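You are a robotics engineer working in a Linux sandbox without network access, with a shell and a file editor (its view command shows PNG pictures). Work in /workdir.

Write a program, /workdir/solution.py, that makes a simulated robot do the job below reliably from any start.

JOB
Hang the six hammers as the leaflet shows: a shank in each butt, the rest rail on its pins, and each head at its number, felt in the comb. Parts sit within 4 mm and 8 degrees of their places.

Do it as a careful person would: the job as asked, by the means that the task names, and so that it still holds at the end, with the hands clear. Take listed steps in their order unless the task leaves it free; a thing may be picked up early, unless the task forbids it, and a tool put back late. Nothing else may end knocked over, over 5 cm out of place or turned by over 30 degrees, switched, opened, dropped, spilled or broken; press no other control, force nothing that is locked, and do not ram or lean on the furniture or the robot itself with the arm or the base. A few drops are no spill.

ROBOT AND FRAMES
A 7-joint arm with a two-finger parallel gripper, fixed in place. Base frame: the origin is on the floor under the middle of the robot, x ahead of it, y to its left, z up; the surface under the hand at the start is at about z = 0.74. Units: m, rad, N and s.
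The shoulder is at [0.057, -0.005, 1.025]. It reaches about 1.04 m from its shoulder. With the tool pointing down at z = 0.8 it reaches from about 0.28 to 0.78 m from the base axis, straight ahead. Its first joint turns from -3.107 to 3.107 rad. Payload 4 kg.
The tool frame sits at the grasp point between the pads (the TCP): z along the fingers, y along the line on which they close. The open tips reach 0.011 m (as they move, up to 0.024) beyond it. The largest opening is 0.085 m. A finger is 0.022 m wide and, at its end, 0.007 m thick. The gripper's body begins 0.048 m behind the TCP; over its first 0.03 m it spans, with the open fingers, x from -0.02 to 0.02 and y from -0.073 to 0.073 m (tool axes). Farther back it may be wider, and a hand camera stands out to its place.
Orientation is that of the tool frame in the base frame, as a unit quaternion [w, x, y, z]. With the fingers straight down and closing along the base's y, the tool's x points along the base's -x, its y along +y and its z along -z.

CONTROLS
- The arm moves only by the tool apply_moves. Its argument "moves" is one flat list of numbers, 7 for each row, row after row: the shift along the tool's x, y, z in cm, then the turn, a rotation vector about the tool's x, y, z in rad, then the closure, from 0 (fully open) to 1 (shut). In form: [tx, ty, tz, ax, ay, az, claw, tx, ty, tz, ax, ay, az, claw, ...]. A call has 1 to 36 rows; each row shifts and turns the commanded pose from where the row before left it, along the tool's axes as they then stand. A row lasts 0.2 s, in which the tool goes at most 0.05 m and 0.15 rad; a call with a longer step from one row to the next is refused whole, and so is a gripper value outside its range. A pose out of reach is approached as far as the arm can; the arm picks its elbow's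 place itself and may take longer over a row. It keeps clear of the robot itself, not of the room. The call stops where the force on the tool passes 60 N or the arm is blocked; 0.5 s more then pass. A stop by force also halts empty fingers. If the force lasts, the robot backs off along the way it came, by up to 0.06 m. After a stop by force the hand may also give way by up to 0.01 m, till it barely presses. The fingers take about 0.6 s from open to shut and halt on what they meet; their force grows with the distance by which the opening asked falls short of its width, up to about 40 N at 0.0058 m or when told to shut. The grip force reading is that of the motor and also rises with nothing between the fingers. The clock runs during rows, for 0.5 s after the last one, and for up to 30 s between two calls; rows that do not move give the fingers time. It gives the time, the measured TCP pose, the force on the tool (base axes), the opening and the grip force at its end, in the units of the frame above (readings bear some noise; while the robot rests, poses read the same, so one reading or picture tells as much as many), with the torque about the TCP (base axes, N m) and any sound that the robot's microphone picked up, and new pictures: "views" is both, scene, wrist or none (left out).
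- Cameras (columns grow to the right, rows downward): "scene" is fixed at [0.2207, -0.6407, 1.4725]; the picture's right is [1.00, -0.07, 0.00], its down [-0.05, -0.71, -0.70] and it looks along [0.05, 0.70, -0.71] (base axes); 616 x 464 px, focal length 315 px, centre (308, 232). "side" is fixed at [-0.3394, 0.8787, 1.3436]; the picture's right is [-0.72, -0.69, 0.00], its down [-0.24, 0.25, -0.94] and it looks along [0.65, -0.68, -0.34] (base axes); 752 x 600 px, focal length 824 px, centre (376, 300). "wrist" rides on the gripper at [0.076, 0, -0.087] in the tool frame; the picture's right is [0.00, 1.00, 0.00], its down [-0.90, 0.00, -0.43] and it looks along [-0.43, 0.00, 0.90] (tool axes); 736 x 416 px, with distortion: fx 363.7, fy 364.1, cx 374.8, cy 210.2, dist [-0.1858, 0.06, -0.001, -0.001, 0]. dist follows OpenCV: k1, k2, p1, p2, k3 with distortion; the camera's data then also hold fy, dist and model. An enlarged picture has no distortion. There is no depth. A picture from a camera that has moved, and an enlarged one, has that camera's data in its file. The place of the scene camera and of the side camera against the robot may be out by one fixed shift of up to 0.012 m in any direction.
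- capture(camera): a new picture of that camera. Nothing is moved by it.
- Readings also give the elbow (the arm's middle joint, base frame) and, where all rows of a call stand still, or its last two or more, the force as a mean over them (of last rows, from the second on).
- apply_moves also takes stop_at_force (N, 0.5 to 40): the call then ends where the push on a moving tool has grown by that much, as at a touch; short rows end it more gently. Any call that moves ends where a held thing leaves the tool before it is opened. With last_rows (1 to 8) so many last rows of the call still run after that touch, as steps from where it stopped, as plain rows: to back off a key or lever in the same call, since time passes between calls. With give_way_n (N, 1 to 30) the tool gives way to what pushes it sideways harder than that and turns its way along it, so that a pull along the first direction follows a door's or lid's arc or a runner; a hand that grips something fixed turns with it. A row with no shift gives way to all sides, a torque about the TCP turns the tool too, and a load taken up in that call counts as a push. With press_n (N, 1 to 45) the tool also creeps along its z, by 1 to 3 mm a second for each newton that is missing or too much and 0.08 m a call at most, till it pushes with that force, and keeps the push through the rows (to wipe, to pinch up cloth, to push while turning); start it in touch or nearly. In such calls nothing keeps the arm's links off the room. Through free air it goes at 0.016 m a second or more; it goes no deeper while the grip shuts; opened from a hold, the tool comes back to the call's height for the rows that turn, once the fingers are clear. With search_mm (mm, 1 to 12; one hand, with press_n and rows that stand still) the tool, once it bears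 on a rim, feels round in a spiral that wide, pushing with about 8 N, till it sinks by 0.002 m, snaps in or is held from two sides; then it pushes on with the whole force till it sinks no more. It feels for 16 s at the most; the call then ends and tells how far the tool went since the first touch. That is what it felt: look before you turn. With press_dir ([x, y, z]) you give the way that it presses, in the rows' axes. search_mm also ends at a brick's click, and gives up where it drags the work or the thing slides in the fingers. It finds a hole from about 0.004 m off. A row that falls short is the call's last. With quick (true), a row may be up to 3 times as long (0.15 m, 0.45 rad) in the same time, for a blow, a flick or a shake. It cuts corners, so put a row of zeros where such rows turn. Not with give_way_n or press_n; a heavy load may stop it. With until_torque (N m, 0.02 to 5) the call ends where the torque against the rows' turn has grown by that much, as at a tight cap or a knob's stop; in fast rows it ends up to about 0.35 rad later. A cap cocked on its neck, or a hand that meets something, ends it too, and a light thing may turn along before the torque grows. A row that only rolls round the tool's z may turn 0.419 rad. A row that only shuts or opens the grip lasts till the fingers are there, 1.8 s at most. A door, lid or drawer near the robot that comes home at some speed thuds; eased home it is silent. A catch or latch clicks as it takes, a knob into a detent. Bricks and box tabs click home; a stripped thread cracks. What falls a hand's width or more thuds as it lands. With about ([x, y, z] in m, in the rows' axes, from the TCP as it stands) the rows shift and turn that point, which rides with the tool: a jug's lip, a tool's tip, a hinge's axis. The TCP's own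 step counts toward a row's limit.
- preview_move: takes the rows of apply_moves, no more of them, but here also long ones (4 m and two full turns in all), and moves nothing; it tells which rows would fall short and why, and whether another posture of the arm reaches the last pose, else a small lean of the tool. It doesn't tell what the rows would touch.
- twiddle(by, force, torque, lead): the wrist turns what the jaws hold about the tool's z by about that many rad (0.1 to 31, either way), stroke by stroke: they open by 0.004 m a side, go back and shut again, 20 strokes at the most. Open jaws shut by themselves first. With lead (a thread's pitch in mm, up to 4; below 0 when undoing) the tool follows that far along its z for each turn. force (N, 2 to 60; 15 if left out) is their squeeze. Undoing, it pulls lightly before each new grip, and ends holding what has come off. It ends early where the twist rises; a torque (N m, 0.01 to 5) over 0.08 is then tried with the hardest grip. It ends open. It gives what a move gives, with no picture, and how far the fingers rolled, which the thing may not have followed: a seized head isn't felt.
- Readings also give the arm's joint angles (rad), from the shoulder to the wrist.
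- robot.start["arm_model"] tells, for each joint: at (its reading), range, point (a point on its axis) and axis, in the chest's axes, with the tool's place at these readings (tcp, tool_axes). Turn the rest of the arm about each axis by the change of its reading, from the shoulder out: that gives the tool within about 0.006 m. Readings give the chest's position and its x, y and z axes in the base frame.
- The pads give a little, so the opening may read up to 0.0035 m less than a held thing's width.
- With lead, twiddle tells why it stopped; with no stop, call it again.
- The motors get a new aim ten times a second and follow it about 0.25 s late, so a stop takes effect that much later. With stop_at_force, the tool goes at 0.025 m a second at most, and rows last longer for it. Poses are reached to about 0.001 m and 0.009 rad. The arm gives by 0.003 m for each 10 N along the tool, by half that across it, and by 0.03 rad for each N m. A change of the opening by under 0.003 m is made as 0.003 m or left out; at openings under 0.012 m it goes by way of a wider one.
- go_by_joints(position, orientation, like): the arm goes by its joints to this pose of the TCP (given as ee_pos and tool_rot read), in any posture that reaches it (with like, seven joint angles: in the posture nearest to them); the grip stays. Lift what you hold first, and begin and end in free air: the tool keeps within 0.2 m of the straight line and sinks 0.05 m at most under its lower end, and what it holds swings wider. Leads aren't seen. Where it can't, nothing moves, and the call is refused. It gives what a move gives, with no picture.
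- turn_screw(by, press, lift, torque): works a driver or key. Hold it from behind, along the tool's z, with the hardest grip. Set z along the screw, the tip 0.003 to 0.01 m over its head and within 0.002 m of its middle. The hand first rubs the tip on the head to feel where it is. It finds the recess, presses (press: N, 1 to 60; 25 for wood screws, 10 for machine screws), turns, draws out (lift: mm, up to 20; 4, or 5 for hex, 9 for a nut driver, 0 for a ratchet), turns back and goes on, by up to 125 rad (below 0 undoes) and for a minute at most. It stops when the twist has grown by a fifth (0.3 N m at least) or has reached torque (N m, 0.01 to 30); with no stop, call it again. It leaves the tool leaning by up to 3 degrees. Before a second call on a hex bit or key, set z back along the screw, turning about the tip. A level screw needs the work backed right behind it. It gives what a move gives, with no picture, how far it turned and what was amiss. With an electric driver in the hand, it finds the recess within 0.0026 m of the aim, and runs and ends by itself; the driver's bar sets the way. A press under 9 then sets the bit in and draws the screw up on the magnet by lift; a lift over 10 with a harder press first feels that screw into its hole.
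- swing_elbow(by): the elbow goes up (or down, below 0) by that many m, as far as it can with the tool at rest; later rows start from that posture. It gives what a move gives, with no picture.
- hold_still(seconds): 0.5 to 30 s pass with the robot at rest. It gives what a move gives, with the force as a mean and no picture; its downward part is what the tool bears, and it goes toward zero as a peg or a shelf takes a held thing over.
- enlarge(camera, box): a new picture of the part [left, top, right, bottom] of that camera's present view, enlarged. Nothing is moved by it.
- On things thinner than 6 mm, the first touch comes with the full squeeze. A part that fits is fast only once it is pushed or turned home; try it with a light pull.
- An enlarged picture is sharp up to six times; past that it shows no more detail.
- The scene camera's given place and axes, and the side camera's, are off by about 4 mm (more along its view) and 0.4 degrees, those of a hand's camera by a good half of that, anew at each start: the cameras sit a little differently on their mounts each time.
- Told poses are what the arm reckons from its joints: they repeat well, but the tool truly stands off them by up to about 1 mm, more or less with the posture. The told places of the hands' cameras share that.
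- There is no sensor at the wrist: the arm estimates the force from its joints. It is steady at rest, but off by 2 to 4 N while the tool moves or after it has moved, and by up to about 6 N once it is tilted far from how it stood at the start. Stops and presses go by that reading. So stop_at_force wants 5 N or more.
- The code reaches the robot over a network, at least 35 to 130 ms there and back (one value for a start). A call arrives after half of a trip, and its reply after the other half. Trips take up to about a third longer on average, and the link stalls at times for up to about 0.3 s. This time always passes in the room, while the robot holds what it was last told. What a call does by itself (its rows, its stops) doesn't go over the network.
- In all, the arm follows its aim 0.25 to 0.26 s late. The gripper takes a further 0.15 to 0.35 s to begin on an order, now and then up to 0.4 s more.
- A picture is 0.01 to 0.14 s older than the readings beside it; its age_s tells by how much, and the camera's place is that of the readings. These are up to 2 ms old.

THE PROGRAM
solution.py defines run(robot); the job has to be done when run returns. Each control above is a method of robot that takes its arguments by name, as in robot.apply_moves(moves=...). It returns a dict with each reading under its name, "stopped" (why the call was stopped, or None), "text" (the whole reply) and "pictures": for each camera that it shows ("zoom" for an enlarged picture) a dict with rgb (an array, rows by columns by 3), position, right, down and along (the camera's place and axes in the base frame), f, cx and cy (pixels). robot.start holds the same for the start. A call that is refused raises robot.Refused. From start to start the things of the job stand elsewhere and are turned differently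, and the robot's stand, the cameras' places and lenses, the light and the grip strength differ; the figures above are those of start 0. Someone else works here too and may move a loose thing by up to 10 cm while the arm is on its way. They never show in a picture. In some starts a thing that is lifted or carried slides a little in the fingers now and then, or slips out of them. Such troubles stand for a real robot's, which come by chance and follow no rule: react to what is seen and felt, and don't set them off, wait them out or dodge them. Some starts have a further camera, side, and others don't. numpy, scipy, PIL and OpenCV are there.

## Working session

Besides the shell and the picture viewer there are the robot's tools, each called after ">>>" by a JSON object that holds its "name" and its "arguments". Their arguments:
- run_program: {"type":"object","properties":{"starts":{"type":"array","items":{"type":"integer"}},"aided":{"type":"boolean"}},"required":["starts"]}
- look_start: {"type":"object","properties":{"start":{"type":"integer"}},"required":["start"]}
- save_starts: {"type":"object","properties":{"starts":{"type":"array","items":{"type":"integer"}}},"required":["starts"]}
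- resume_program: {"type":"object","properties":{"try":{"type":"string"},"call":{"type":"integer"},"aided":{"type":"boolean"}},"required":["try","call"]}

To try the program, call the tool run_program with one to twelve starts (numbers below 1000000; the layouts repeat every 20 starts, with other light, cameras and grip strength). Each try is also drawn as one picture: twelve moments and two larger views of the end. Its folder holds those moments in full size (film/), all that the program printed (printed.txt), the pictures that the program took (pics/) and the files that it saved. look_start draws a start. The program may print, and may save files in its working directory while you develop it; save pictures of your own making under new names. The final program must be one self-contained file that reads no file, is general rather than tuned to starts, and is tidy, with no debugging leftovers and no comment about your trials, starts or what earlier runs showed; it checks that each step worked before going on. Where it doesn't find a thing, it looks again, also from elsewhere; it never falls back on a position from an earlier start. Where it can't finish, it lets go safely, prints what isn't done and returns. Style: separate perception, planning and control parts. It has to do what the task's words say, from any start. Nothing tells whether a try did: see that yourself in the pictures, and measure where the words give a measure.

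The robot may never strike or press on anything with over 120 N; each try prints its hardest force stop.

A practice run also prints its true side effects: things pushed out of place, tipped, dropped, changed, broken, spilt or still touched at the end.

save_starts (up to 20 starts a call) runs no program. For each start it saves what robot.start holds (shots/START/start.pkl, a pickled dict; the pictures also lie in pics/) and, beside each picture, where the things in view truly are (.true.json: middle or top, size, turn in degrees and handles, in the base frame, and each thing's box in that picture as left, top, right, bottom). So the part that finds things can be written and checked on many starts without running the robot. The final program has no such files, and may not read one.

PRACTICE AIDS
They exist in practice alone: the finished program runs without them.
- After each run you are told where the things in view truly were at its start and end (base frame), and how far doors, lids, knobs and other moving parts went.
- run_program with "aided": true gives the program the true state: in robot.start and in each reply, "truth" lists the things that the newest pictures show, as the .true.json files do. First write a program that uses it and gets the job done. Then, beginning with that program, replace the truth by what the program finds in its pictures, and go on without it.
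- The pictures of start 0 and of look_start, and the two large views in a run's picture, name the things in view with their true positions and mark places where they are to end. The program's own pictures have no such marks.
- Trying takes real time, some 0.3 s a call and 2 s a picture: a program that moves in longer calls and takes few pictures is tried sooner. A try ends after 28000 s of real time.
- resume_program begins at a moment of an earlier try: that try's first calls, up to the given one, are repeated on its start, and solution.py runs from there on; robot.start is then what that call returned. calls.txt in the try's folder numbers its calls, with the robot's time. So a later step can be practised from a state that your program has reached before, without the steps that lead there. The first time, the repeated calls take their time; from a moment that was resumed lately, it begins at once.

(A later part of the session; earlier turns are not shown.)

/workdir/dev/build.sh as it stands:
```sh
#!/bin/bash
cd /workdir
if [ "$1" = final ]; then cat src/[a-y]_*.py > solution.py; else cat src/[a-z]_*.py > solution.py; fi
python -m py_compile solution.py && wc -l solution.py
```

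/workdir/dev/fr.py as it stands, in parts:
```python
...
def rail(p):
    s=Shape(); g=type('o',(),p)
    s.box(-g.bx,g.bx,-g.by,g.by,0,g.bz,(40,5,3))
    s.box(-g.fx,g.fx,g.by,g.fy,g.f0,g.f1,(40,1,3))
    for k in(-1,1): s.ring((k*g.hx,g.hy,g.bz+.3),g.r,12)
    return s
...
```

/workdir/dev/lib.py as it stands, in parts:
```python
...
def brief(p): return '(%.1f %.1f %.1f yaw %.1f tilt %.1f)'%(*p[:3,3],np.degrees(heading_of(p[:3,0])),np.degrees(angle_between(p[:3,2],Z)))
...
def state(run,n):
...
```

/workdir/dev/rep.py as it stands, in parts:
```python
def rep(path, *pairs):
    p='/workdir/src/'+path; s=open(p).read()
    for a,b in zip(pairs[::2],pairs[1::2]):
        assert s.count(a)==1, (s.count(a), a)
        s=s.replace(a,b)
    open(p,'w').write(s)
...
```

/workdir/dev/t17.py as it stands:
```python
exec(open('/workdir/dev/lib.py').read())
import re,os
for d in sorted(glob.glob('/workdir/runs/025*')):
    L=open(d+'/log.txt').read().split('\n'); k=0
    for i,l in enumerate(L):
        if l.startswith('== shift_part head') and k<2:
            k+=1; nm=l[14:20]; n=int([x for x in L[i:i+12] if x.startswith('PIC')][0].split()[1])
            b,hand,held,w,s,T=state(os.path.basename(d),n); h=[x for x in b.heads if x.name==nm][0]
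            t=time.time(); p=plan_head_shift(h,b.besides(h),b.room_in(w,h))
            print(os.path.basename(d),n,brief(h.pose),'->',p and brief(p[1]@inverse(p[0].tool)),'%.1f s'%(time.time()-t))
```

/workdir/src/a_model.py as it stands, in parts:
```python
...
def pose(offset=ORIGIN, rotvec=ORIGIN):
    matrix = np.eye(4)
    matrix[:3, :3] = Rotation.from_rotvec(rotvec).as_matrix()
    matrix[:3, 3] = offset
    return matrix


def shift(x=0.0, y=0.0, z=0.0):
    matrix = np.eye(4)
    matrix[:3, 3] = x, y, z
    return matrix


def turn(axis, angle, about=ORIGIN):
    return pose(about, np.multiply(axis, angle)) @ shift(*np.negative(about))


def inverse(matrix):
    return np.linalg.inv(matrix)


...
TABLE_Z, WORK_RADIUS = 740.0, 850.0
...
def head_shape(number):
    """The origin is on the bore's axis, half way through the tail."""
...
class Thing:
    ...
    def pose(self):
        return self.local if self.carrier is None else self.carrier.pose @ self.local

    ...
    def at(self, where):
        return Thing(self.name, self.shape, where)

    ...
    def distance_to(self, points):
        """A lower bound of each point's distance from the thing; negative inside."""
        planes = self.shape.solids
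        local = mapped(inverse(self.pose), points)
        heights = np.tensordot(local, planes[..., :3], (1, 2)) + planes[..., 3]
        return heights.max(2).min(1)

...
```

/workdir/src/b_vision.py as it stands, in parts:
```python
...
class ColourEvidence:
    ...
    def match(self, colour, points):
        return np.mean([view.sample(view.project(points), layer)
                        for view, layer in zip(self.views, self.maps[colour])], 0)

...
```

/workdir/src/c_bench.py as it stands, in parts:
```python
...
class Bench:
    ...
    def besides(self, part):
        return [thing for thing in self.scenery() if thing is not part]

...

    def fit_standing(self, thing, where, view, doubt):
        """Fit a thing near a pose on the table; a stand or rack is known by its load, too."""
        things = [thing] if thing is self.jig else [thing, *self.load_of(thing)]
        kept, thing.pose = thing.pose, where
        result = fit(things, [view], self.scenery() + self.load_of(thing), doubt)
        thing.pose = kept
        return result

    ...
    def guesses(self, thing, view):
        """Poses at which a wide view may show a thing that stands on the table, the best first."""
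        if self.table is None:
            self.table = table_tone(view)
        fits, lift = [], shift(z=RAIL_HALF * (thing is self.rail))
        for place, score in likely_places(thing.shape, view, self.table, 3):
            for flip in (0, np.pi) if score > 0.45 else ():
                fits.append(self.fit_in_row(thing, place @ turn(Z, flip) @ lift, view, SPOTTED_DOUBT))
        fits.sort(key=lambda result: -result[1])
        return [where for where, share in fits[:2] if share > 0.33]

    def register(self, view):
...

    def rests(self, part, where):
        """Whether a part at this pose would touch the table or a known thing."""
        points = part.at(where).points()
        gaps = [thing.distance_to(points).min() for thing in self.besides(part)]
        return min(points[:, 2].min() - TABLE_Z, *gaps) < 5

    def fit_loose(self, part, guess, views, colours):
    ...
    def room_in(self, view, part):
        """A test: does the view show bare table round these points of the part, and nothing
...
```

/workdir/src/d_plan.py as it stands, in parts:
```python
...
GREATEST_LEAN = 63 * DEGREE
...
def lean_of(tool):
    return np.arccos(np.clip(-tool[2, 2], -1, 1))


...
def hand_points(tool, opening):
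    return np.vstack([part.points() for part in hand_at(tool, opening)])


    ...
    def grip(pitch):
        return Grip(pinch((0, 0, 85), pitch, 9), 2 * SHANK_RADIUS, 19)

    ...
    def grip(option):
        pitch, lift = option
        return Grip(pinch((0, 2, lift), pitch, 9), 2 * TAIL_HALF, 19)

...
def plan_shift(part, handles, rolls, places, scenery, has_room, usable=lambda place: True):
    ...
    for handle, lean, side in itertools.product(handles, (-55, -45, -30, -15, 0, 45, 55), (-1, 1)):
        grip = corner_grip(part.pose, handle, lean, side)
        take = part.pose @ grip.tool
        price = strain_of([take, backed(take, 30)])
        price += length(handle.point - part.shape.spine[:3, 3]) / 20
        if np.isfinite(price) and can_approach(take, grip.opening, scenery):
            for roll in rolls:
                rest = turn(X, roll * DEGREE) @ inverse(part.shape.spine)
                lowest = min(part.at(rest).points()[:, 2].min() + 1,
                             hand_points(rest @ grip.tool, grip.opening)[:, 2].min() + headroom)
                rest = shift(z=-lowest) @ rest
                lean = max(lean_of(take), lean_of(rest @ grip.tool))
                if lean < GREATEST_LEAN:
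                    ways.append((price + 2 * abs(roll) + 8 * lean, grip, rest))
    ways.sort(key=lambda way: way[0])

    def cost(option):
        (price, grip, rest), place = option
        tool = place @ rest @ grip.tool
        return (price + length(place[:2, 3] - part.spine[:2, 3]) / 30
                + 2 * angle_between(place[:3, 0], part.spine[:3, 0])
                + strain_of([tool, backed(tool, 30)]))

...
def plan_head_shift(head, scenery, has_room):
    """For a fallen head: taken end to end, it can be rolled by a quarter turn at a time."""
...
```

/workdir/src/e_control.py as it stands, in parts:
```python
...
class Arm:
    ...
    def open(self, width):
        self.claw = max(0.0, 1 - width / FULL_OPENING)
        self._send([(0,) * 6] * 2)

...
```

```bash
cd /workdir; cat > /tmp/p.py <<'E'
exec(open('/workdir/dev/rep.py').read())
rep('d_plan.py',
"""                lowest = min(part.at(rest).points()[:, 2].min() + 1,
                             hand_points(rest @ grip.tool, grip.opening)[:, 2].min() + headroom)
                rest = shift(z=-lowest) @ rest
                lean = max(lean_of(take), lean_of(rest @ grip.tool))
                if lean < GREATEST_LEAN:
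                    ways.append((price + 2 * abs(roll) + 8 * lean, grip, rest))
""","""                rest = shift(z=-part.at(rest).points()[:, 2].min() - 1) @ rest
                fall = max(0.0, -hand_points(rest @ grip.tool, grip.opening)[:, 2].min() - headroom)
                lean = max(lean_of(take), lean_of(rest @ grip.tool))
                if lean < GREATEST_LEAN and fall < 10:
                    ways.append((price + 2 * abs(roll) + 8 * lean + fall, grip, shift(z=fall) @ rest))
""")
rep('c_bench.py',
"""        fits.sort(key=lambda result: -result[1])
        return [where for where, share in fits[:2] if share > 0.33]
""","""        fits.sort(key=lambda result: -result[1])
        return [where for where, share in fits if share > 0.33 and self.gap(thing, where) > -4][:2]
""",
'''    def rests(self, part, where):
        """Whether a part at this pose would touch the table or a known thing."""
        points = part.at(where).points()
        gaps = [thing.distance_to(points).min() for thing in self.besides(part)]
        return min(points[:, 2].min() - TABLE_Z, *gaps) < 5
''','''    def rests(self, part, where):
        """Whether a part at this pose would touch the table or a known thing."""
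        return min(part.at(where).points()[:, 2].min() - TABLE_Z, self.gap(part, where)) < 5
''',
'''    def fit_standing(self''','''    def gap(self, thing, where):
        """The distance of a thing at this pose from the others; negative if they overlap."""
        points = thing.at(where).points()
        return min((other.distance_to(points).min() for other in self.besides(thing)), default=np.inf)

    def fit_standing(self''')
E
python /tmp/p.py; python dev/t17.py; cat > dev/t16.py <<'E'
exec(open('/workdir/dev/lib.py').read())
b,hand,held,w,s,T=state('025_start108',6); b2,_,_,w,_,_=state('025_start108',2)
print(b.missing and [t.name for t in b.missing], brief(b.jig.pose), brief(b.rail.pose), b.gap(b.rail,b.rail.pose)); print([brief(g) for g in b.guesses(b.rail,w)]); print([t for t in T if 'rail' in t['name']])
E
python dev/t16.py
```

```text
025_start101 114 (577.4 36.2 746.2 yaw -0.4 tilt 91.7) -> (553.5 -80.0 744.2 yaw -44.5 tilt 90.0) 0.6 s
025_start104 125 (436.4 -20.6 767.8 yaw -25.1 tilt 82.9) -> (513.5 80.0 744.2 yaw -53.8 tilt 90.0) 0.6 s
025_start104 141 (506.5 74.4 745.4 yaw 153.1 tilt 91.4) -> (513.5 80.0 744.2 yaw -45.3 tilt 90.0) 0.5 s
025_start105 142 (503.3 -29.4 768.7 yaw -58.5 tilt 46.7) -> (513.5 -120.0 748.3 yaw -90.0 tilt 0.0) 0.4 s
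025_start108 116 (648.3 -135.0 745.6 yaw -137.7 tilt 86.7) -> (593.5 -160.0 744.2 yaw -46.0 tilt 90.0) 0.4 s
025_start108 128 (568.4 -140.6 745.4 yaw 53.5 tilt 91.2) -> (593.5 -160.0 754.1 yaw -90.0 tilt 0.0) 0.2 s
025_start109 76 (604.8 35.8 745.8 yaw -158.8 tilt 94.2) -> (553.5 -240.0 745.1 yaw -44.4 tilt 90.0) 1.4 s
025_start109 88 (596.0 -159.6 745.6 yaw 174.7 tilt 90.2) -> (553.5 -240.0 744.2 yaw -44.9 tilt 90.0) 0.6 s
025_start110 102 (633.0 61.0 776.5 yaw 111.3 tilt 32.2) -> (593.5 200.0 749.9 yaw -90.0 tilt 0.0) 0.5 s
['the rail'] (743.0 109.5 740.1 yaw 81.0 tilt 0.2) (680.5 106.9 748.0 yaw 81.9 tilt 0.0) -10.278705548093466
['(739.2 -241.5 748.2 yaw -57.4 tilt 0.1)', '(738.3 -241.9 748.4 yaw 122.6 tilt 0.1)']
[{'name': 'hammer rest rail', 'centre': [0.742, -0.241, 0.748], 'size': [0.256, 0.02, 0.016], 'yaw': -57.0, 'tilt': 0, 'foot_top_z': [0.74, 0.756]}]
```

```bash
cd /workdir; sed -i 's/and fall < 10:/and fall < 14:/' src/d_plan.py; cat > dev/t18.py <<'E'
exec(open('/workdir/dev/lib.py').read())
import os
rnd=np.random.default_rng(1)
for run,n in (('025_start101',114),('025_start104',125),('025_start109',76),('025_start110',102),('025_start108',116),('025_start105',142)):
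    b,hand,held,w,s,T=state(run,n); h=[x for x in b.heads if x.carrier is None][0]; room=b.room_in(w,h); P0=h.pose; res=[]
    for k in range(8):
        num=(1,6)[k%2]; h.shape=h.free_shape=head_shape(num); h.pose=P0; room=b.room_in(w,h)
        while True:
            p=pose((rnd.uniform(450,800),rnd.uniform(-250,300),745.3),Z*rnd.uniform(0,6.3))@turn(Y,np.pi/2)
            if b.gap(h,p)>3: break
        h.pose=p; steps=''
        for i in range(4):
            pl=plan_head_shift(h,b.besides(h),room)
            if pl is None: steps+='X'; break
            h.pose=pl[1]@inverse(pl[0].tool)
            if h.pose[2,2]>.9: steps+='U'; break
            h.pose=shift(z=745.3-h.pose[2,3])@h.pose; steps+='f'
        res.append('%d:%s'%(num,steps)+(' (%.0f,%.0f gap %.0f)'%(*p[:2,3],b.gap(h,p)) if steps[-1]!='U' else ''))
    print(run,*res)
E
python dev/t18.py
```

```text
025_start101 1:fU 6:fU 1:U 6:U 1:fU 6:U 1:fU 6:fU
025_start104 1:U 6:U 1:U 6:U 1:fU 6:U 1:fU 6:fU
025_start109 1:fU 6:fU 1:U 6:fU 1:fU 6:X (560,-78 gap 4) 1:fU 6:fU
025_start110 1:fU 6:U 1:fU 6:fU 1:U 6:fU 1:fU 6:fU
025_start108 1:U 6:U 1:fU 6:fU 1:U 6:X (746,266 gap 3) 1:fU 6:U
025_start105 1:U 6:U 1:fU 6:X (671,89 gap 11) 1:fU 6:U 1:fU 6:fU
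```

```bash
cd /workdir; dev/build.sh
```

```text
2135 solution.py
```

>>> {"name": "run_program", "arguments": {"starts": [211,212,213,214,215,216,217,218,219,107], "aided": true}}

```text
start 211: the program ran to its end; ended at 524 s after 358 calls; force stops 0; side effects: none; picture: runs/026_start211/film.png
truly, at the start (base frame, m): hammer jig middle [0.658, 0.067, 0.828], turned -86.0 degrees; hammer shank middle [0.396, 0.286, 0.802], turned -76.0 degrees; felt hammer head middle [0.472, 0.1, 0.779], turned -92.0 degrees; hammer shank middle [0.442, 0.298, 0.802], turned -76.0 degrees; felt hammer head middle [0.468, -0.028, 0.779], turned -92.0 degrees; hammer shank middle [0.406, 0.247, 0.802], turned -76.0 degrees; felt hammer head middle [0.47, 0.036, 0.779], turned -92.0 degrees; hammer shank middle [0.452, 0.259, 0.802], turned -76.0 degrees; felt hammer head middle [0.473, 0.132, 0.779], turned -92.0 degrees; hammer shank middle [0.416, 0.208, 0.802], turned -76.0 degrees; felt hammer head middle [0.469, 0.004, 0.779], turned -92.0 degrees; hammer shank middle [0.462, 0.22, 0.802], turned -76.0 degrees; felt hammer head middle [0.471, 0.068, 0.779], turned -92.0 degrees; hammer rest rail middle [0.524, -0.163, 0.748], turned 20.0 degrees; head rack middle [0.467, 0.053, 0.761], turned -92.0 degrees; shank stand middle [0.429, 0.253, 0.755], turned -76.0 degrees
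truly, at the end (base frame, m): hammer jig middle [0.658, 0.067, 0.828], turned -86.0 degrees; hammer shank middle [0.652, 0.083, 0.866], turned -105.0 degrees; felt hammer head middle [0.674, 0.149, 0.917], turned -86.0 degrees; hammer shank middle [0.659, -0.013, 0.866], turned -115.0 degrees; felt hammer head middle [0.676, 0.116, 0.917], turned -86.0 degrees; hammer shank middle [0.65, 0.114, 0.866], turned -100.0 degrees; felt hammer head middle [0.679, 0.085, 0.917], turned -86.0 degrees; hammer shank middle [0.656, 0.019, 0.866], turned -106.0 degrees; felt hammer head middle [0.68, 0.053, 0.917], turned -86.0 degrees; hammer shank middle [0.647, 0.147, 0.866], turned -97.0 degrees; felt hammer head middle [0.683, 0.021, 0.917], turned -86.0 degrees; hammer shank middle [0.654, 0.051, 0.866], turned -99.0 degrees; felt hammer head middle [0.685, -0.012, 0.917], turned -86.0 degrees; hammer rest rail middle [0.639, 0.066, 0.866], turned -86.0 degrees; head rack middle [0.466, 0.053, 0.761], turned -91.0 degrees; leaflet middle [0.922, -0.034, 0.873], turned -90.0 degrees
drops {}
end t=524 pics 82 calls 358

start 212: the program ran to its end; ended at 657 s after 401 calls; force stops 0; side effects: none; picture: runs/026_start212/film.png
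truly, at the start (base frame, m): hammer jig middle [0.744, -0.011, 0.828], turned 64.0 degrees; hammer shank middle [0.461, 0.17, 0.802], turned -64.0 degrees; felt hammer head middle [0.54, -0.018, 0.779], turned -102.0 degrees; hammer shank middle [0.504, 0.191, 0.802], turned -64.0 degrees; felt hammer head middle [0.513, -0.143, 0.779], turned -102.0 degrees; hammer shank middle [0.479, 0.134, 0.802], turned -64.0 degrees; felt hammer head middle [0.527, -0.08, 0.779], turned -102.0 degrees; hammer shank middle [0.522, 0.155, 0.802], turned -64.0 degrees; felt hammer head middle [0.547, 0.013, 0.779], turned -102.0 degrees; hammer shank middle [0.497, 0.098, 0.802], turned -64.0 degrees; felt hammer head middle [0.52, -0.112, 0.779], turned -102.0 degrees; hammer shank middle [0.54, 0.119, 0.802], turned -64.0 degrees; felt hammer head middle [0.533, -0.049, 0.779], turned -102.0 degrees; hammer rest rail middle [0.709, -0.282, 0.748], turned 159.0 degrees; shank stand middle [0.501, 0.144, 0.755], turned -64.0 degrees; head rack middle [0.526, -0.064, 0.761], turned -102.0 degrees
truly, at the end (base frame, m): hammer jig middle [0.744, -0.011, 0.828], turned 64.0 degrees; hammer shank middle [0.714, -0.086, 0.866], turned -96.0 degrees; felt hammer head middle [0.691, -0.074, 0.917], turned 64.0 degrees; hammer shank middle [0.756, 0.001, 0.866], turned -87.0 degrees; felt hammer head middle [0.704, -0.045, 0.917], turned 64.0 degrees; hammer shank middle [0.728, -0.057, 0.866], turned -86.0 degrees; felt hammer head middle [0.718, -0.017, 0.917], turned 64.0 degrees; hammer shank middle [0.77, 0.03, 0.866], turned -79.0 degrees; felt hammer head middle [0.732, 0.012, 0.917], turned 64.0 degrees; hammer shank middle [0.742, -0.028, 0.866], turned -76.0 degrees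; felt hammer head middle [0.746, 0.041, 0.917], turned 64.0 degrees; hammer shank middle [0.783, 0.059, 0.866], turned -73.0 degrees; felt hammer head middle [0.759, 0.07, 0.917], turned 64.0 degrees; hammer rest rail middle [0.762, -0.02, 0.866], turned 64.0 degrees; leaflet middle [0.986, 0.0, 0.873], turned -90.0 degrees; head rack middle [0.526, -0.065, 0.761], turned -102.0 degrees
drops {}
end t=657 pics 97 calls 401

start 213: the program ran to its end; ended at 554 s after 375 calls; force stops 0; side effects: none; picture: runs/026_start213/film.png
truly, at the start (base frame, m): hammer jig middle [0.741, -0.093, 0.828], turned -86.0 degrees; hammer shank middle [0.509, 0.124, 0.802], turned -89.0 degrees; felt hammer head middle [0.552, -0.081, 0.779], turned -78.0 degrees; hammer shank middle [0.557, 0.124, 0.802], turned -89.0 degrees; felt hammer head middle [0.579, -0.206, 0.779], turned -78.0 degrees; hammer shank middle [0.51, 0.084, 0.802], turned -89.0 degrees; felt hammer head middle [0.566, -0.143, 0.779], turned -78.0 degrees; hammer shank middle [0.558, 0.084, 0.802], turned -89.0 degrees; felt hammer head middle [0.546, -0.05, 0.779], turned -78.0 degrees; hammer shank middle [0.51, 0.044, 0.802], turned -89.0 degrees; felt hammer head middle [0.573, -0.175, 0.779], turned -78.0 degrees; hammer shank middle [0.558, 0.044, 0.802], turned -89.0 degrees; felt hammer head middle [0.559, -0.112, 0.779], turned -78.0 degrees; hammer rest rail middle [0.761, -0.287, 0.748], turned 8.0 degrees; head rack middle [0.559, -0.129, 0.761], turned -78.0 degrees; shank stand middle [0.534, 0.084, 0.755], turned -89.0 degrees
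truly, at the end (base frame, m): hammer jig middle [0.741, -0.093, 0.828], turned -86.0 degrees; hammer shank middle [0.734, -0.077, 0.866], turned -110.0 degrees; felt hammer head middle [0.756, -0.011, 0.917], turned -86.0 degrees; hammer shank middle [0.741, -0.173, 0.866], turned -117.0 degrees; felt hammer head middle [0.759, -0.044, 0.917], turned -86.0 degrees; hammer shank middle [0.732, -0.045, 0.866], turned -103.0 degrees; felt hammer head middle [0.761, -0.075, 0.917], turned -86.0 degrees; hammer shank middle [0.739, -0.141, 0.866], turned -107.0 degrees; felt hammer head middle [0.763, -0.107, 0.917], turned -86.0 degrees; hammer shank middle [0.73, -0.013, 0.866], turned -97.0 degrees; felt hammer head middle [0.765, -0.139, 0.917], turned -86.0 degrees; hammer shank middle [0.737, -0.109, 0.866], turned -103.0 degrees; felt hammer head middle [0.767, -0.171, 0.917], turned -86.0 degrees; hammer rest rail middle [0.721, -0.093, 0.866], turned -86.0 degrees; head rack middle [0.558, -0.129, 0.761], turned -78.0 degrees; leaflet middle [1.02, -0.093, 0.873], turned -86.0 degrees
drops {}
end t=554 pics 89 calls 375

start 214: the program ran to its end; ended at 538 s after 364 calls; force stops 0; side effects: none; picture: runs/026_start214/film.png
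truly, at the start (base frame, m): hammer jig middle [0.722, 0.047, 0.828], turned 76.0 degrees; hammer shank middle [0.496, 0.27, 0.802], turned -96.0 degrees; felt hammer head middle [0.486, 0.066, 0.779], turned -82.0 degrees; hammer shank middle [0.543, 0.265, 0.802], turned -96.0 degrees; felt hammer head middle [0.504, -0.06, 0.779], turned -82.0 degrees; hammer shank middle [0.492, 0.23, 0.802], turned -96.0 degrees; felt hammer head middle [0.495, 0.003, 0.779], turned -82.0 degrees; hammer shank middle [0.539, 0.225, 0.802], turned -96.0 degrees; felt hammer head middle [0.481, 0.098, 0.779], turned -82.0 degrees; hammer shank middle [0.488, 0.19, 0.802], turned -96.0 degrees; felt hammer head middle [0.499, -0.029, 0.779], turned -82.0 degrees; hammer shank middle [0.535, 0.186, 0.802], turned -96.0 degrees; felt hammer head middle [0.49, 0.035, 0.779], turned -82.0 degrees; hammer rest rail middle [0.641, -0.226, 0.748], turned 14.0 degrees; head rack middle [0.488, 0.018, 0.761], turned -82.0 degrees; brass wing nut middle [0.695, -0.443, 0.822], turned -90.0 degrees
truly, at the end (base frame, m): hammer jig middle [0.722, 0.047, 0.828], turned 76.0 degrees; hammer shank middle [0.723, 0.03, 0.866], turned -124.0 degrees; felt hammer head middle [0.682, -0.026, 0.917], turned 76.0 degrees; hammer shank middle [0.747, 0.123, 0.866], turned -117.0 degrees; felt hammer head middle [0.69, 0.005, 0.917], turned 75.0 degrees; hammer shank middle [0.715, -0.001, 0.866], turned -124.0 degrees; felt hammer head middle [0.697, 0.036, 0.917], turned 76.0 degrees; hammer shank middle [0.739, 0.092, 0.866], turned -115.0 degrees; felt hammer head middle [0.705, 0.068, 0.917], turned 75.0 degrees; hammer shank middle [0.707, -0.032, 0.866], turned -123.0 degrees; felt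 hammer head middle [0.713, 0.099, 0.917], turned 75.0 degrees; hammer shank middle [0.731, 0.061, 0.866], turned -113.0 degrees; felt hammer head middle [0.722, 0.13, 0.917], turned 75.0 degrees; hammer rest rail middle [0.741, 0.041, 0.866], turned 76.0 degrees; leaflet middle [0.952, 0.045, 0.873], turned -87.0 degrees; head rack middle [0.488, 0.016, 0.761], turned -82.0 degrees
drops {}
end t=538 pics 86 calls 364

start 215: the program ran to its end; ended at 501 s after 356 calls; force stops 0; side effects: none; picture: runs/026_start215/film.png
truly, at the start (base frame, m): hammer jig middle [0.61, 0.072, 0.828], turned 96.0 degrees; hammer shank middle [0.374, 0.25, 0.802], turned -97.0 degrees; felt hammer head middle [0.422, -0.07, 0.779], turned -102.0 degrees; hammer shank middle [0.421, 0.244, 0.802], turned -97.0 degrees; felt hammer head middle [0.395, -0.195, 0.779], turned -102.0 degrees; hammer shank middle [0.369, 0.21, 0.802], turned -97.0 degrees; felt hammer head middle [0.408, -0.132, 0.779], turned -102.0 degrees; hammer shank middle [0.416, 0.204, 0.802], turned -97.0 degrees; felt hammer head middle [0.429, -0.038, 0.779], turned -102.0 degrees; hammer shank middle [0.364, 0.17, 0.802], turned -97.0 degrees; felt hammer head middle [0.401, -0.163, 0.779], turned -102.0 degrees; hammer shank middle [0.411, 0.164, 0.802], turned -97.0 degrees; felt hammer head middle [0.415, -0.101, 0.779], turned -102.0 degrees; hammer rest rail middle [0.59, -0.218, 0.748], turned -133.0 degrees; shank stand middle [0.393, 0.207, 0.755], turned -97.0 degrees; head rack middle [0.408, -0.116, 0.761], turned -102.0 degrees
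truly, at the end (base frame, m): hammer jig middle [0.61, 0.072, 0.828], turned 96.0 degrees; hammer shank middle [0.613, 0.088, 0.866], turned -127.0 degrees; felt hammer head middle [0.597, -0.01, 0.917], turned 96.0 degrees; hammer shank middle [0.606, 0.152, 0.866], turned -116.0 degrees; felt hammer head middle [0.593, 0.021, 0.917], turned 96.0 degrees; hammer shank middle [0.62, 0.024, 0.866], turned -129.0 degrees; felt hammer head middle [0.589, 0.053, 0.917], turned 96.0 degrees; hammer shank middle [0.609, 0.12, 0.867], turned -115.0 degrees; felt hammer head middle [0.586, 0.085, 0.917], turned 96.0 degrees; hammer shank middle [0.623, -0.007, 0.866], turned -127.0 degrees; felt hammer head middle [0.583, 0.117, 0.917], turned 96.0 degrees; hammer shank middle [0.616, 0.056, 0.866], turned -117.0 degrees; felt hammer head middle [0.58, 0.149, 0.917], turned 96.0 degrees; hammer rest rail middle [0.629, 0.074, 0.866], turned 96.0 degrees; leaflet middle [0.829, 0.017, 0.873], turned -89.0 degrees; shank stand middle [0.392, 0.207, 0.755], turned -97.0 degrees
drops {}
end t=500 pics 85 calls 356

start 216: the program ran to its end; ended at 590 s after 372 calls; force stops 0; side effects: none; picture: runs/026_start216/film.png
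truly, at the start (base frame, m): hammer jig middle [0.647, -0.027, 0.828], turned -100.0 degrees; hammer shank middle [0.435, 0.243, 0.802], turned -104.0 degrees; felt hammer head middle [0.47, -0.046, 0.779], turned -84.0 degrees; hammer shank middle [0.481, 0.231, 0.802], turned -104.0 degrees; felt hammer head middle [0.483, -0.173, 0.779], turned -84.0 degrees; hammer shank middle [0.425, 0.204, 0.802], turned -104.0 degrees; felt hammer head middle [0.476, -0.11, 0.779], turned -84.0 degrees; hammer shank middle [0.471, 0.192, 0.802], turned -104.0 degrees; felt hammer head middle [0.467, -0.014, 0.779], turned -84.0 degrees; hammer shank middle [0.415, 0.165, 0.802], turned -104.0 degrees; felt hammer head middle [0.48, -0.142, 0.779], turned -84.0 degrees; hammer shank middle [0.461, 0.153, 0.802], turned -104.0 degrees; felt hammer head middle [0.473, -0.078, 0.779], turned -84.0 degrees; hammer rest rail middle [0.589, -0.311, 0.748], turned -10.0 degrees; shank stand middle [0.448, 0.198, 0.755], turned -104.0 degrees; head rack middle [0.471, -0.094, 0.761], turned -84.0 degrees
truly, at the end (base frame, m): hammer jig middle [0.647, -0.027, 0.828], turned -99.0 degrees; hammer shank middle [0.639, -0.042, 0.866], turned -142.0 degrees; felt hammer head middle [0.681, 0.049, 0.917], turned -99.0 degrees; hammer shank middle [0.628, -0.105, 0.866], turned -144.0 degrees; felt hammer head middle [0.675, 0.017, 0.917], turned -100.0 degrees; hammer shank middle [0.649, 0.021, 0.866], turned -137.0 degrees; felt hammer head middle [0.671, -0.014, 0.917], turned -99.0 degrees; hammer shank middle [0.634, -0.073, 0.866], turned -140.0 degrees; felt hammer head middle [0.665, -0.046, 0.917], turned -100.0 degrees; hammer shank middle [0.655, 0.053, 0.866],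 turned -115.0 degrees; felt hammer head middle [0.66, -0.077, 0.917], turned -99.0 degrees; hammer shank middle [0.644, -0.01, 0.866], turned -125.0 degrees; felt hammer head middle [0.653, -0.109, 0.917], turned -100.0 degrees; hammer rest rail middle [0.627, -0.023, 0.866], turned -99.0 degrees; leaflet middle [0.896, 0.056, 0.873], turned -94.0 degrees; head rack middle [0.471, -0.095, 0.761], turned -84.0 degrees
drops {}
end t=590 pics 84 calls 372

start 217: the program ran to its end; ended at 551 s after 364 calls; force stops 0; side effects: none; picture: runs/026_start217/film.png
truly, at the start (base frame, m): hammer jig middle [0.741, -0.114, 0.828], turned -84.0 degrees; hammer shank middle [0.6, 0.149, 0.802], turned -84.0 degrees; felt hammer head middle [0.558, -0.142, 0.779], turned -87.0 degrees; hammer shank middle [0.647, 0.154, 0.802], turned -84.0 degrees; felt hammer head middle [0.564, -0.27, 0.779], turned -87.0 degrees; hammer shank middle [0.604, 0.11, 0.802], turned -84.0 degrees; felt hammer head middle [0.561, -0.206, 0.779], turned -87.0 degrees; hammer shank middle [0.651, 0.114, 0.802], turned -84.0 degrees; felt hammer head middle [0.557, -0.11, 0.779], turned -87.0 degrees; hammer shank middle [0.608, 0.07, 0.802], turned -84.0 degrees; felt hammer head middle [0.563, -0.238, 0.779], turned -87.0 degrees; hammer shank middle [0.655, 0.075, 0.802], turned -84.0 degrees; felt hammer head middle [0.56, -0.174, 0.779], turned -87.0 degrees; hammer rest rail middle [0.747, -0.386, 0.748], turned 19.0 degrees; head rack middle [0.557, -0.19, 0.761], turned -87.0 degrees
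truly, at the end (base frame, m): hammer jig middle [0.741, -0.114, 0.828], turned -84.0 degrees; hammer shank middle [0.734, -0.099, 0.866], turned -107.0 degrees; felt hammer head middle [0.754, -0.033, 0.917], turned -84.0 degrees; hammer shank middle [0.744, -0.194, 0.866], turned -115.0 degrees; felt hammer head middle [0.756, -0.065, 0.917], turned -84.0 degrees; hammer shank middle [0.73, -0.067, 0.866], turned -101.0 degrees; felt hammer head middle [0.76, -0.097, 0.917], turned -84.0 degrees; hammer shank middle [0.741, -0.162, 0.867], turned -107.0 degrees; felt hammer head middle [0.763, -0.128, 0.917], turned -84.0 degrees; hammer shank middle [0.728, -0.036, 0.866], turned -95.0 degrees; felt hammer head middle [0.768, -0.159, 0.917], turned -84.0 degrees; hammer shank middle [0.737, -0.131, 0.866], turned -102.0 degrees; felt hammer head middle [0.771, -0.191, 0.917], turned -84.0 degrees; hammer rest rail middle [0.721, -0.116, 0.866], turned -84.0 degrees; head rack middle [0.556, -0.191, 0.761], turned -88.0 degrees; leaflet middle [1.022, -0.149, 0.873], turned -92.0 degrees
drops {}
end t=551 pics 83 calls 364

start 218: the program ran to its end; ended at 566 s after 362 calls; force stops 0; side effects: none; picture: runs/026_start218/film.png
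truly, at the start (base frame, m): hammer jig middle [0.67, 0.118, 0.828], turned -89.0 degrees; hammer shank middle [0.421, 0.29, 0.802], turned -77.0 degrees; felt hammer head middle [0.435, 0.068, 0.779], turned -79.0 degrees; hammer shank middle [0.467, 0.3, 0.802], turned -77.0 degrees; felt hammer head middle [0.46, -0.057, 0.779], turned -79.0 degrees; hammer shank middle [0.43, 0.251, 0.802], turned -77.0 degrees; felt hammer head middle [0.447, 0.005, 0.779], turned -79.0 degrees; hammer shank middle [0.476, 0.261, 0.802], turned -77.0 degrees; felt hammer head middle [0.428, 0.099, 0.779], turned -79.0 degrees; hammer shank middle [0.438, 0.212, 0.802], turned -77.0 degrees; felt hammer head middle [0.454, -0.026, 0.779], turned -79.0 degrees; hammer shank middle [0.485, 0.222, 0.802], turned -77.0 degrees; felt hammer head middle [0.441, 0.037, 0.779], turned -79.0 degrees; hammer rest rail middle [0.497, -0.149, 0.748], turned -174.0 degrees; head rack middle [0.44, 0.02, 0.761], turned -79.0 degrees; brass wing nut middle [0.645, -0.443, 0.822], turned -90.0 degrees
truly, at the end (base frame, m): hammer jig middle [0.67, 0.118, 0.828], turned -89.0 degrees; hammer shank middle [0.664, 0.134, 0.866], turned -104.0 degrees; felt hammer head middle [0.69, 0.199, 0.917], turned -89.0 degrees; hammer shank middle [0.666, 0.038, 0.867], turned -109.0 degrees; felt hammer head middle [0.691, 0.166, 0.917], turned -89.0 degrees; hammer shank middle [0.664, 0.166, 0.866], turned -99.0 degrees; felt hammer head middle [0.691, 0.134, 0.917], turned -89.0 degrees; hammer shank middle [0.666, 0.07, 0.866], turned -103.0 degrees; felt hammer head middle [0.692, 0.103, 0.917], turned -89.0 degrees; hammer shank middle [0.664, 0.198, 0.866], turned -88.0 degrees; felt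 hammer head middle [0.692, 0.07, 0.917], turned -89.0 degrees; hammer shank middle [0.665, 0.102, 0.867], turned -97.0 degrees; felt hammer head middle [0.693, 0.038, 0.917], turned -90.0 degrees; hammer rest rail middle [0.65, 0.118, 0.866], turned -89.0 degrees; leaflet middle [0.916, 0.02, 0.873], turned -86.0 degrees; head rack middle [0.441, 0.018, 0.761], turned -79.0 degrees
drops {}
end t=566 pics 86 calls 362

start 219: the program ran to its end; ended at 553 s after 385 calls; force stops 0; side effects: none; picture: runs/026_start219/film.png
truly, at the start (base frame, m): hammer jig middle [0.727, -0.014, 0.828], turned 89.0 degrees; hammer shank middle [0.542, 0.192, 0.802], turned -100.0 degrees; felt hammer head middle [0.579, -0.104, 0.779], turned -96.0 degrees; hammer shank middle [0.589, 0.184, 0.802], turned -100.0 degrees; felt hammer head middle [0.565, -0.231, 0.779], turned -96.0 degrees; hammer shank middle [0.535, 0.153, 0.802], turned -100.0 degrees; felt hammer head middle [0.572, -0.168, 0.779], turned -96.0 degrees; hammer shank middle [0.582, 0.145, 0.802], turned -100.0 degrees; felt hammer head middle [0.583, -0.072, 0.779], turned -96.0 degrees; hammer shank middle [0.528, 0.113, 0.802], turned -100.0 degrees; felt hammer head middle [0.569, -0.2, 0.779], turned -96.0 degrees; hammer shank middle [0.575, 0.105, 0.802], turned -100.0 degrees; felt hammer head middle [0.576, -0.136, 0.779], turned -96.0 degrees; hammer rest rail middle [0.725, -0.307, 0.748], turned -176.0 degrees; shank stand middle [0.559, 0.149, 0.755], turned -100.0 degrees; head rack middle [0.57, -0.151, 0.761], turned -96.0 degrees
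truly, at the end (base frame, m): hammer jig middle [0.727, -0.014, 0.828], turned 89.0 degrees; hammer shank middle [0.731, -0.03, 0.866], turned -125.0 degrees; felt hammer head middle [0.704, -0.094, 0.917], turned 89.0 degrees; hammer shank middle [0.733, 0.066, 0.866], turned -111.0 degrees; felt hammer head middle [0.705, -0.062, 0.917], turned 89.0 degrees; hammer shank middle [0.731, -0.062, 0.866], turned -124.0 degrees; felt hammer head middle [0.705, -0.03, 0.917], turned 89.0 degrees; hammer shank middle [0.732, 0.034, 0.866], turned -111.0 degrees; felt hammer head middle [0.705, 0.002, 0.917], turned 89.0 degrees; hammer shank middle [0.73, -0.094, 0.866], turned -122.0 degrees; felt hammer head middle [0.706, 0.034, 0.917], turned 89.0 degrees; hammer shank middle [0.732, 0.002, 0.866], turned -111.0 degrees; felt hammer head middle [0.706, 0.066, 0.917], turned 89.0 degrees; hammer rest rail middle [0.746, -0.014, 0.866], turned 89.0 degrees; leaflet middle [0.971, -0.011, 0.873], turned -89.0 degrees; head rack middle [0.569, -0.152, 0.761], turned -97.0 degrees
drops {}
end t=553 pics 89 calls 385

start 107: the program ran to its end; ended at 521 s after 355 calls; force stops 0; side effects: none; picture: runs/026_start107/film.png
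truly, at the start (base frame, m): hammer jig middle [0.789, 0.072, 0.828], turned -89.0 degrees; hammer shank middle [0.547, 0.273, 0.802], turned -71.0 degrees; felt hammer head middle [0.571, 0.08, 0.779], turned -82.0 degrees; hammer shank middle [0.592, 0.289, 0.802], turned -71.0 degrees; felt hammer head middle [0.588, -0.046, 0.779], turned -82.0 degrees; hammer shank middle [0.56, 0.235, 0.802], turned -71.0 degrees; felt hammer head middle [0.579, 0.017, 0.779], turned -82.0 degrees; hammer shank middle [0.606, 0.251, 0.802], turned -71.0 degrees; felt hammer head middle [0.566, 0.112, 0.779], turned -82.0 degrees; hammer shank middle [0.573, 0.197, 0.802], turned -71.0 degrees; felt hammer head middle [0.584, -0.015, 0.779], turned -82.0 degrees; hammer shank middle [0.619, 0.213, 0.802], turned -71.0 degrees; felt hammer head middle [0.575, 0.049, 0.779], turned -82.0 degrees; hammer rest rail middle [0.685, -0.189, 0.748], turned -151.0 degrees; shank stand middle [0.583, 0.243, 0.755], turned -71.0 degrees; head rack middle [0.573, 0.032, 0.761], turned -82.0 degrees
truly, at the end (base frame, m): hammer jig middle [0.789, 0.072, 0.828], turned -89.0 degrees; hammer shank middle [0.784, 0.088, 0.866], turned -94.0 degrees; felt hammer head middle [0.81, 0.153, 0.917], turned -89.0 degrees; hammer shank middle [0.787, -0.008, 0.866], turned -99.0 degrees; felt hammer head middle [0.811, 0.121, 0.917], turned -88.0 degrees; hammer shank middle [0.784, 0.12, 0.866], turned -86.0 degrees; felt hammer head middle [0.811, 0.089, 0.917], turned -88.0 degrees; hammer shank middle [0.786, 0.024, 0.866], turned -95.0 degrees; felt hammer head middle [0.812, 0.057, 0.917], turned -89.0 degrees; hammer shank middle [0.783, 0.152, 0.867], turned -79.0 degrees; felt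 hammer head middle [0.812, 0.025, 0.917], turned -88.0 degrees; hammer shank middle [0.785, 0.056, 0.866], turned -87.0 degrees; felt hammer head middle [0.813, -0.007, 0.917], turned -89.0 degrees; hammer rest rail middle [0.77, 0.072, 0.866], turned -89.0 degrees; leaflet middle [0.997, 0.036, 0.873], turned -94.0 degrees; head rack middle [0.573, 0.031, 0.761], turned -82.0 degrees
drops {}
end t=521 pics 86 calls 355
```

```bash
cd /workdir; rm -rf src_v26; cp -r src src_v26; awk 'length>100{print FILENAME":"FNR": "$0}' src/[a-y]_*.py; dev/build.sh final; python - <<'E'
import ast,re,collections
s=open('/workdir/solution.py').read(); t=ast.parse(s)
names=set()
for n in ast.walk(t):
    if isinstance(n,(ast.FunctionDef,ast.ClassDef)): names.add(n.name)
    if isinstance(n,ast.Name) and isinstance(n.ctx,ast.Store): names.add(n.id)
    if isinstance(n,ast.Attribute) and isinstance(n.ctx,ast.Store): names.add(n.attr)
    if isinstance(n,ast.arg): names.add(n.arg)
print([n for n in names if len(re.findall(r'\b%s\b'%n,s))<2])
for f in ast.walk(t):
    if isinstance(f,ast.FunctionDef):
        st={n.id for n in ast.walk(f) if isinstance(n,ast.Name) and isinstance(n.ctx,ast.Store)}|{a.arg for a in f.args.args}
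        ld={n.id for n in ast.walk(f) if isinstance(n,ast.Name) and isinstance(n.ctx,ast.Load)}
        u=st-ld-{'_','self'}
        if u: print(f.name,u)
E
python -m pyflakes solution.py 2>&1 | head -3
```

```text
src/a_model.py:281:     shape.dye("white", [(0, y, z) for y, z in (felt[1:-1] - (FELT_Y, 0)) * (0.92, 0.85) + (FELT_Y, 0)])
src/b_vision.py:263:         self.core = [(colour, mapped(inverse(shape.spine), points)) for colour, points in shape.core]
src/c_bench.py:68:         return min((other.distance_to(points).min() for other in self.besides(thing)), default=np.inf)
src/c_bench.py:102:                 fits.append(self.fit_in_row(thing, place @ turn(Z, flip) @ lift, view, SPOTTED_DOUBT))
src/c_bench.py:247:         tilt = max(angle_between(part.spine[:3, 0], seat[:3, 0]), angle_between(part.pose[:3, 2], Z))
src/d_plan.py:184:         path = np.vstack([np.linspace(aside / 4, aside, 4) + 4 * Z, aside + lattice(0, 0, range(9, 160, 5))])
src/d_plan.py:188:     shifts = [mapped(turn(Z, angle * DEGREE), way * X) for way, angle in lattice((15, 30, 45), range(0, 360, 30))]
src/d_plan.py:248:     options = [(*take, seat @ turn(Z, spin * DEGREE)) for take in takes for spin in range(0, 360, 15)]
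src/d_plan.py:250:                     lambda option: all(clearance(tool, 16, scenery) > 3 for tool in tools(option)[1:]))
src/d_plan.py:264:                       lambda option: all(clearance(tool, 18, scenery) > 1 for tool in tools(option)))
src/d_plan.py:270:     tip = (end * RAIL_GRIP_X, RAIL_MIDDLE_Y, 2 - RAIL_HALF + PAD_HALF_WIDTH * np.sin(pitch * DEGREE))
src/d_plan.py:271:     tool = shift(*tip) @ turn(Z, end * np.pi / 2) @ pinch(ORIGIN, pitch, fingertip_depth(RAIL_WIDTH))
src/d_plan.py:292:     option = cheapest(itertools.product((-1, 1), range(0, 41, 5), range(-8, 9, 2)), cost, acceptable)
src/d_plan.py:320:                     ways.append((price + 2 * abs(roll) + 8 * lean + fall, grip, shift(z=fall) @ rest))
src/d_plan.py:352:     places = [place for place in table_places() if stretch(shift(z=60) @ place @ final) < EASY_REACH]
src/e_control.py:93:         if not self.follow(between(self.pose, up, pivot, FAST) + between(up, over, pivot, FAST, twist)):
src/f_job.py:108:         return self.come_to(part.carrier or part, lambda: backed(part.pose @ grip.tool, height), focus)
src/f_job.py:194:             return level if clearance(level, 19, scenery) > -1 else spot.pose @ inverse(self.first_hold)
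src/f_job.py:342:         view = self.come_over(head, grip, 38, lambda: mapped(head.pose, [(-60, -30, -20), (60, 50, 10)]))
src/f_job.py:425:             if not (bench.measure(part, views, (0.7, 0.7, 1, 0.01, 0.01, 0.01)) and bench.is_home(part)):
2028 solution.py
[]
likely_places {'score'}
python3.13: No module named pyflakes
```

```bash
cd /workdir; cat > dev/stats2.py <<'E'
import glob,re,sys,collections,numpy as np
S=collections.defaultdict(list)
for d in sorted(sum((glob.glob('/workdir/runs/'+p) for p in sys.argv[1:]),[])):
    ctx='start'; n=0
    try: L=open(d+'/log.txt').read().split('\n')
    except OSError: continue
    for l in L:
        if l.startswith('PIC'): n=int(l.split()[1])
        if l.startswith('=='):
            w=l.split()[1]
            if w!='check_hold': ctx=(ctx.split('+')[0]+'+go') if w=='let_go' else w
        m=re.match(r'\s+(fit|hold) +(.{1,6}?) +q=([\d.]+).*\] (\S+)$',l)
        if m and ctx not in('find','search'): S[ctx,m[1],re.sub(r' ?\d','',m[2]),'aside' if m[4]=='aside' else ''].append((float(m[3]),d.split('start')[1]+':%d'%n))
for k,v in sorted(S.items()):
    v.sort(); print('%-42s n=%4d med %.2f low'%(' '.join(k),len(v),v[len(v)//2][0]),*['%.2f(%s)'%x for x in v[:4]])
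E
python dev/stats2.py '026*' '025*10[148]' '025*110'
```

```text
fetch_head fit d rack                      n=  84 med 0.82 low 0.73(108:161) 0.76(108:145) 0.76(212:92) 0.76(218:81)
fetch_head fit head                        n=  92 med 0.84 low 0.73(108:105) 0.74(108:150) 0.75(213:58) 0.77(107:60)
fetch_rail fit e rail                      n=  36 med 0.79 low 0.56(108:92) 0.62(107:46) 0.66(215:45) 0.67(110:56)
fetch_shank fit shank                      n=  92 med 0.74 low 0.59(104:14) 0.59(107:8) 0.60(107:16) 0.62(215:14)
fetch_shank fit stand                      n=  84 med 0.81 low 0.69(218:28) 0.70(107:28) 0.70(217:26) 0.71(107:34)
inspect fit e rail                         n=  14 med 0.72 low 0.67(212:97) 0.69(104:162) 0.69(214:86) 0.70(108:166)
inspect fit head                           n=  84 med 0.77 low 0.67(107:86) 0.67(216:84) 0.69(212:97) 0.69(213:89)
inspect fit jig                            n=  22 med 0.66 low 0.34(212:97) 0.36(107:86) 0.36(107:86) 0.36(212:97)
inspect fit jig aside                      n=  24 med 0.64 low 0.37(211:82) 0.38(211:82) 0.38(213:89) 0.38(216:84)
place_head fit jig                         n= 202 med 0.69 low 0.33(107:76) 0.34(107:61) 0.34(107:66) 0.34(107:71)
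place_head fit jig aside                   n= 433 med 0.64 low 0.26(212:93) 0.27(212:88) 0.29(212:93) 0.30(212:82)
place_head fit shank                       n=  84 med 0.67 low 0.46(108:142) 0.46(108:157) 0.46(212:83) 0.47(104:159)
place_head hold head                       n= 259 med 0.77 low 0.62(216:66) 0.64(213:59) 0.65(107:56) 0.66(211:64)
place_head+go fit head                     n=  84 med 0.81 low 0.67(107:59) 0.71(213:62) 0.72(107:64) 0.74(218:65)
place_head+go fit jig                      n=  84 med 0.74 low 0.65(107:74) 0.67(107:69) 0.68(107:64) 0.68(107:79)
place_head+go fit jig aside                n= 134 med 0.65 low 0.28(212:96) 0.30(212:96) 0.36(211:81) 0.37(211:76)
place_rail fit jig                         n=  90 med 0.66 low 0.41(107:48) 0.42(212:59) 0.42(214:49) 0.43(107:48)
place_rail fit jig aside                   n= 106 med 0.70 low 0.35(212:59) 0.35(212:59) 0.40(216:47) 0.40(218:50)
place_rail hold e rail                     n=  84 med 0.73 low 0.65(212:63) 0.66(212:59) 0.66(212:62) 0.66(216:47)
place_rail+go fit e rail                   n=  14 med 0.73 low 0.68(212:65) 0.68(213:57) 0.69(214:55) 0.71(107:54)
place_rail+go fit jig                      n=  14 med 0.66 low 0.62(107:54) 0.63(108:99) 0.63(214:55) 0.65(104:82)
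place_rail+go fit jig aside                n=  20 med 0.67 low 0.41(213:57) 0.41(213:57) 0.42(218:55) 0.43(218:55)
place_shank fit jig                        n= 453 med 0.68 low 0.29(107:9) 0.34(212:21) 0.35(107:10) 0.35(107:23)
place_shank fit jig aside                  n= 336 med 0.70 low 0.34(212:34) 0.34(212:34) 0.34(212:40) 0.34(212:40)
place_shank hold shank                     n= 268 med 0.70 low 0.47(216:41) 0.50(107:36) 0.51(216:22) 0.52(107:24)
place_shank+go fit jig                     n=  84 med 0.71 low 0.65(108:19) 0.65(213:24) 0.66(107:27) 0.66(107:39)
place_shank+go fit jig aside               n=  94 med 0.71 low 0.40(218:34) 0.41(218:27) 0.41(218:27) 0.41(218:34)
place_shank+go fit shank                   n=  84 med 0.77 low 0.67(212:43) 0.68(108:55) 0.69(108:49) 0.69(214:46)
read_heads fit d rack                      n=  14 med 0.73 low 0.69(108:7) 0.70(107:7) 0.70(213:10) 0.71(212:7)
shift_part fit e rail                      n=   3 med 0.81 low 0.44(108:68) 0.81(212:46) 0.82(108:81)
shift_part fit head                        n=   6 med 0.83 low 0.74(108:117) 0.75(108:129) 0.80(101:115) 0.83(104:126)
start fit pads                             n=  14 med 0.75 low 0.72(217:1) 0.73(107:1) 0.74(108:1) 0.74(211:1)
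```

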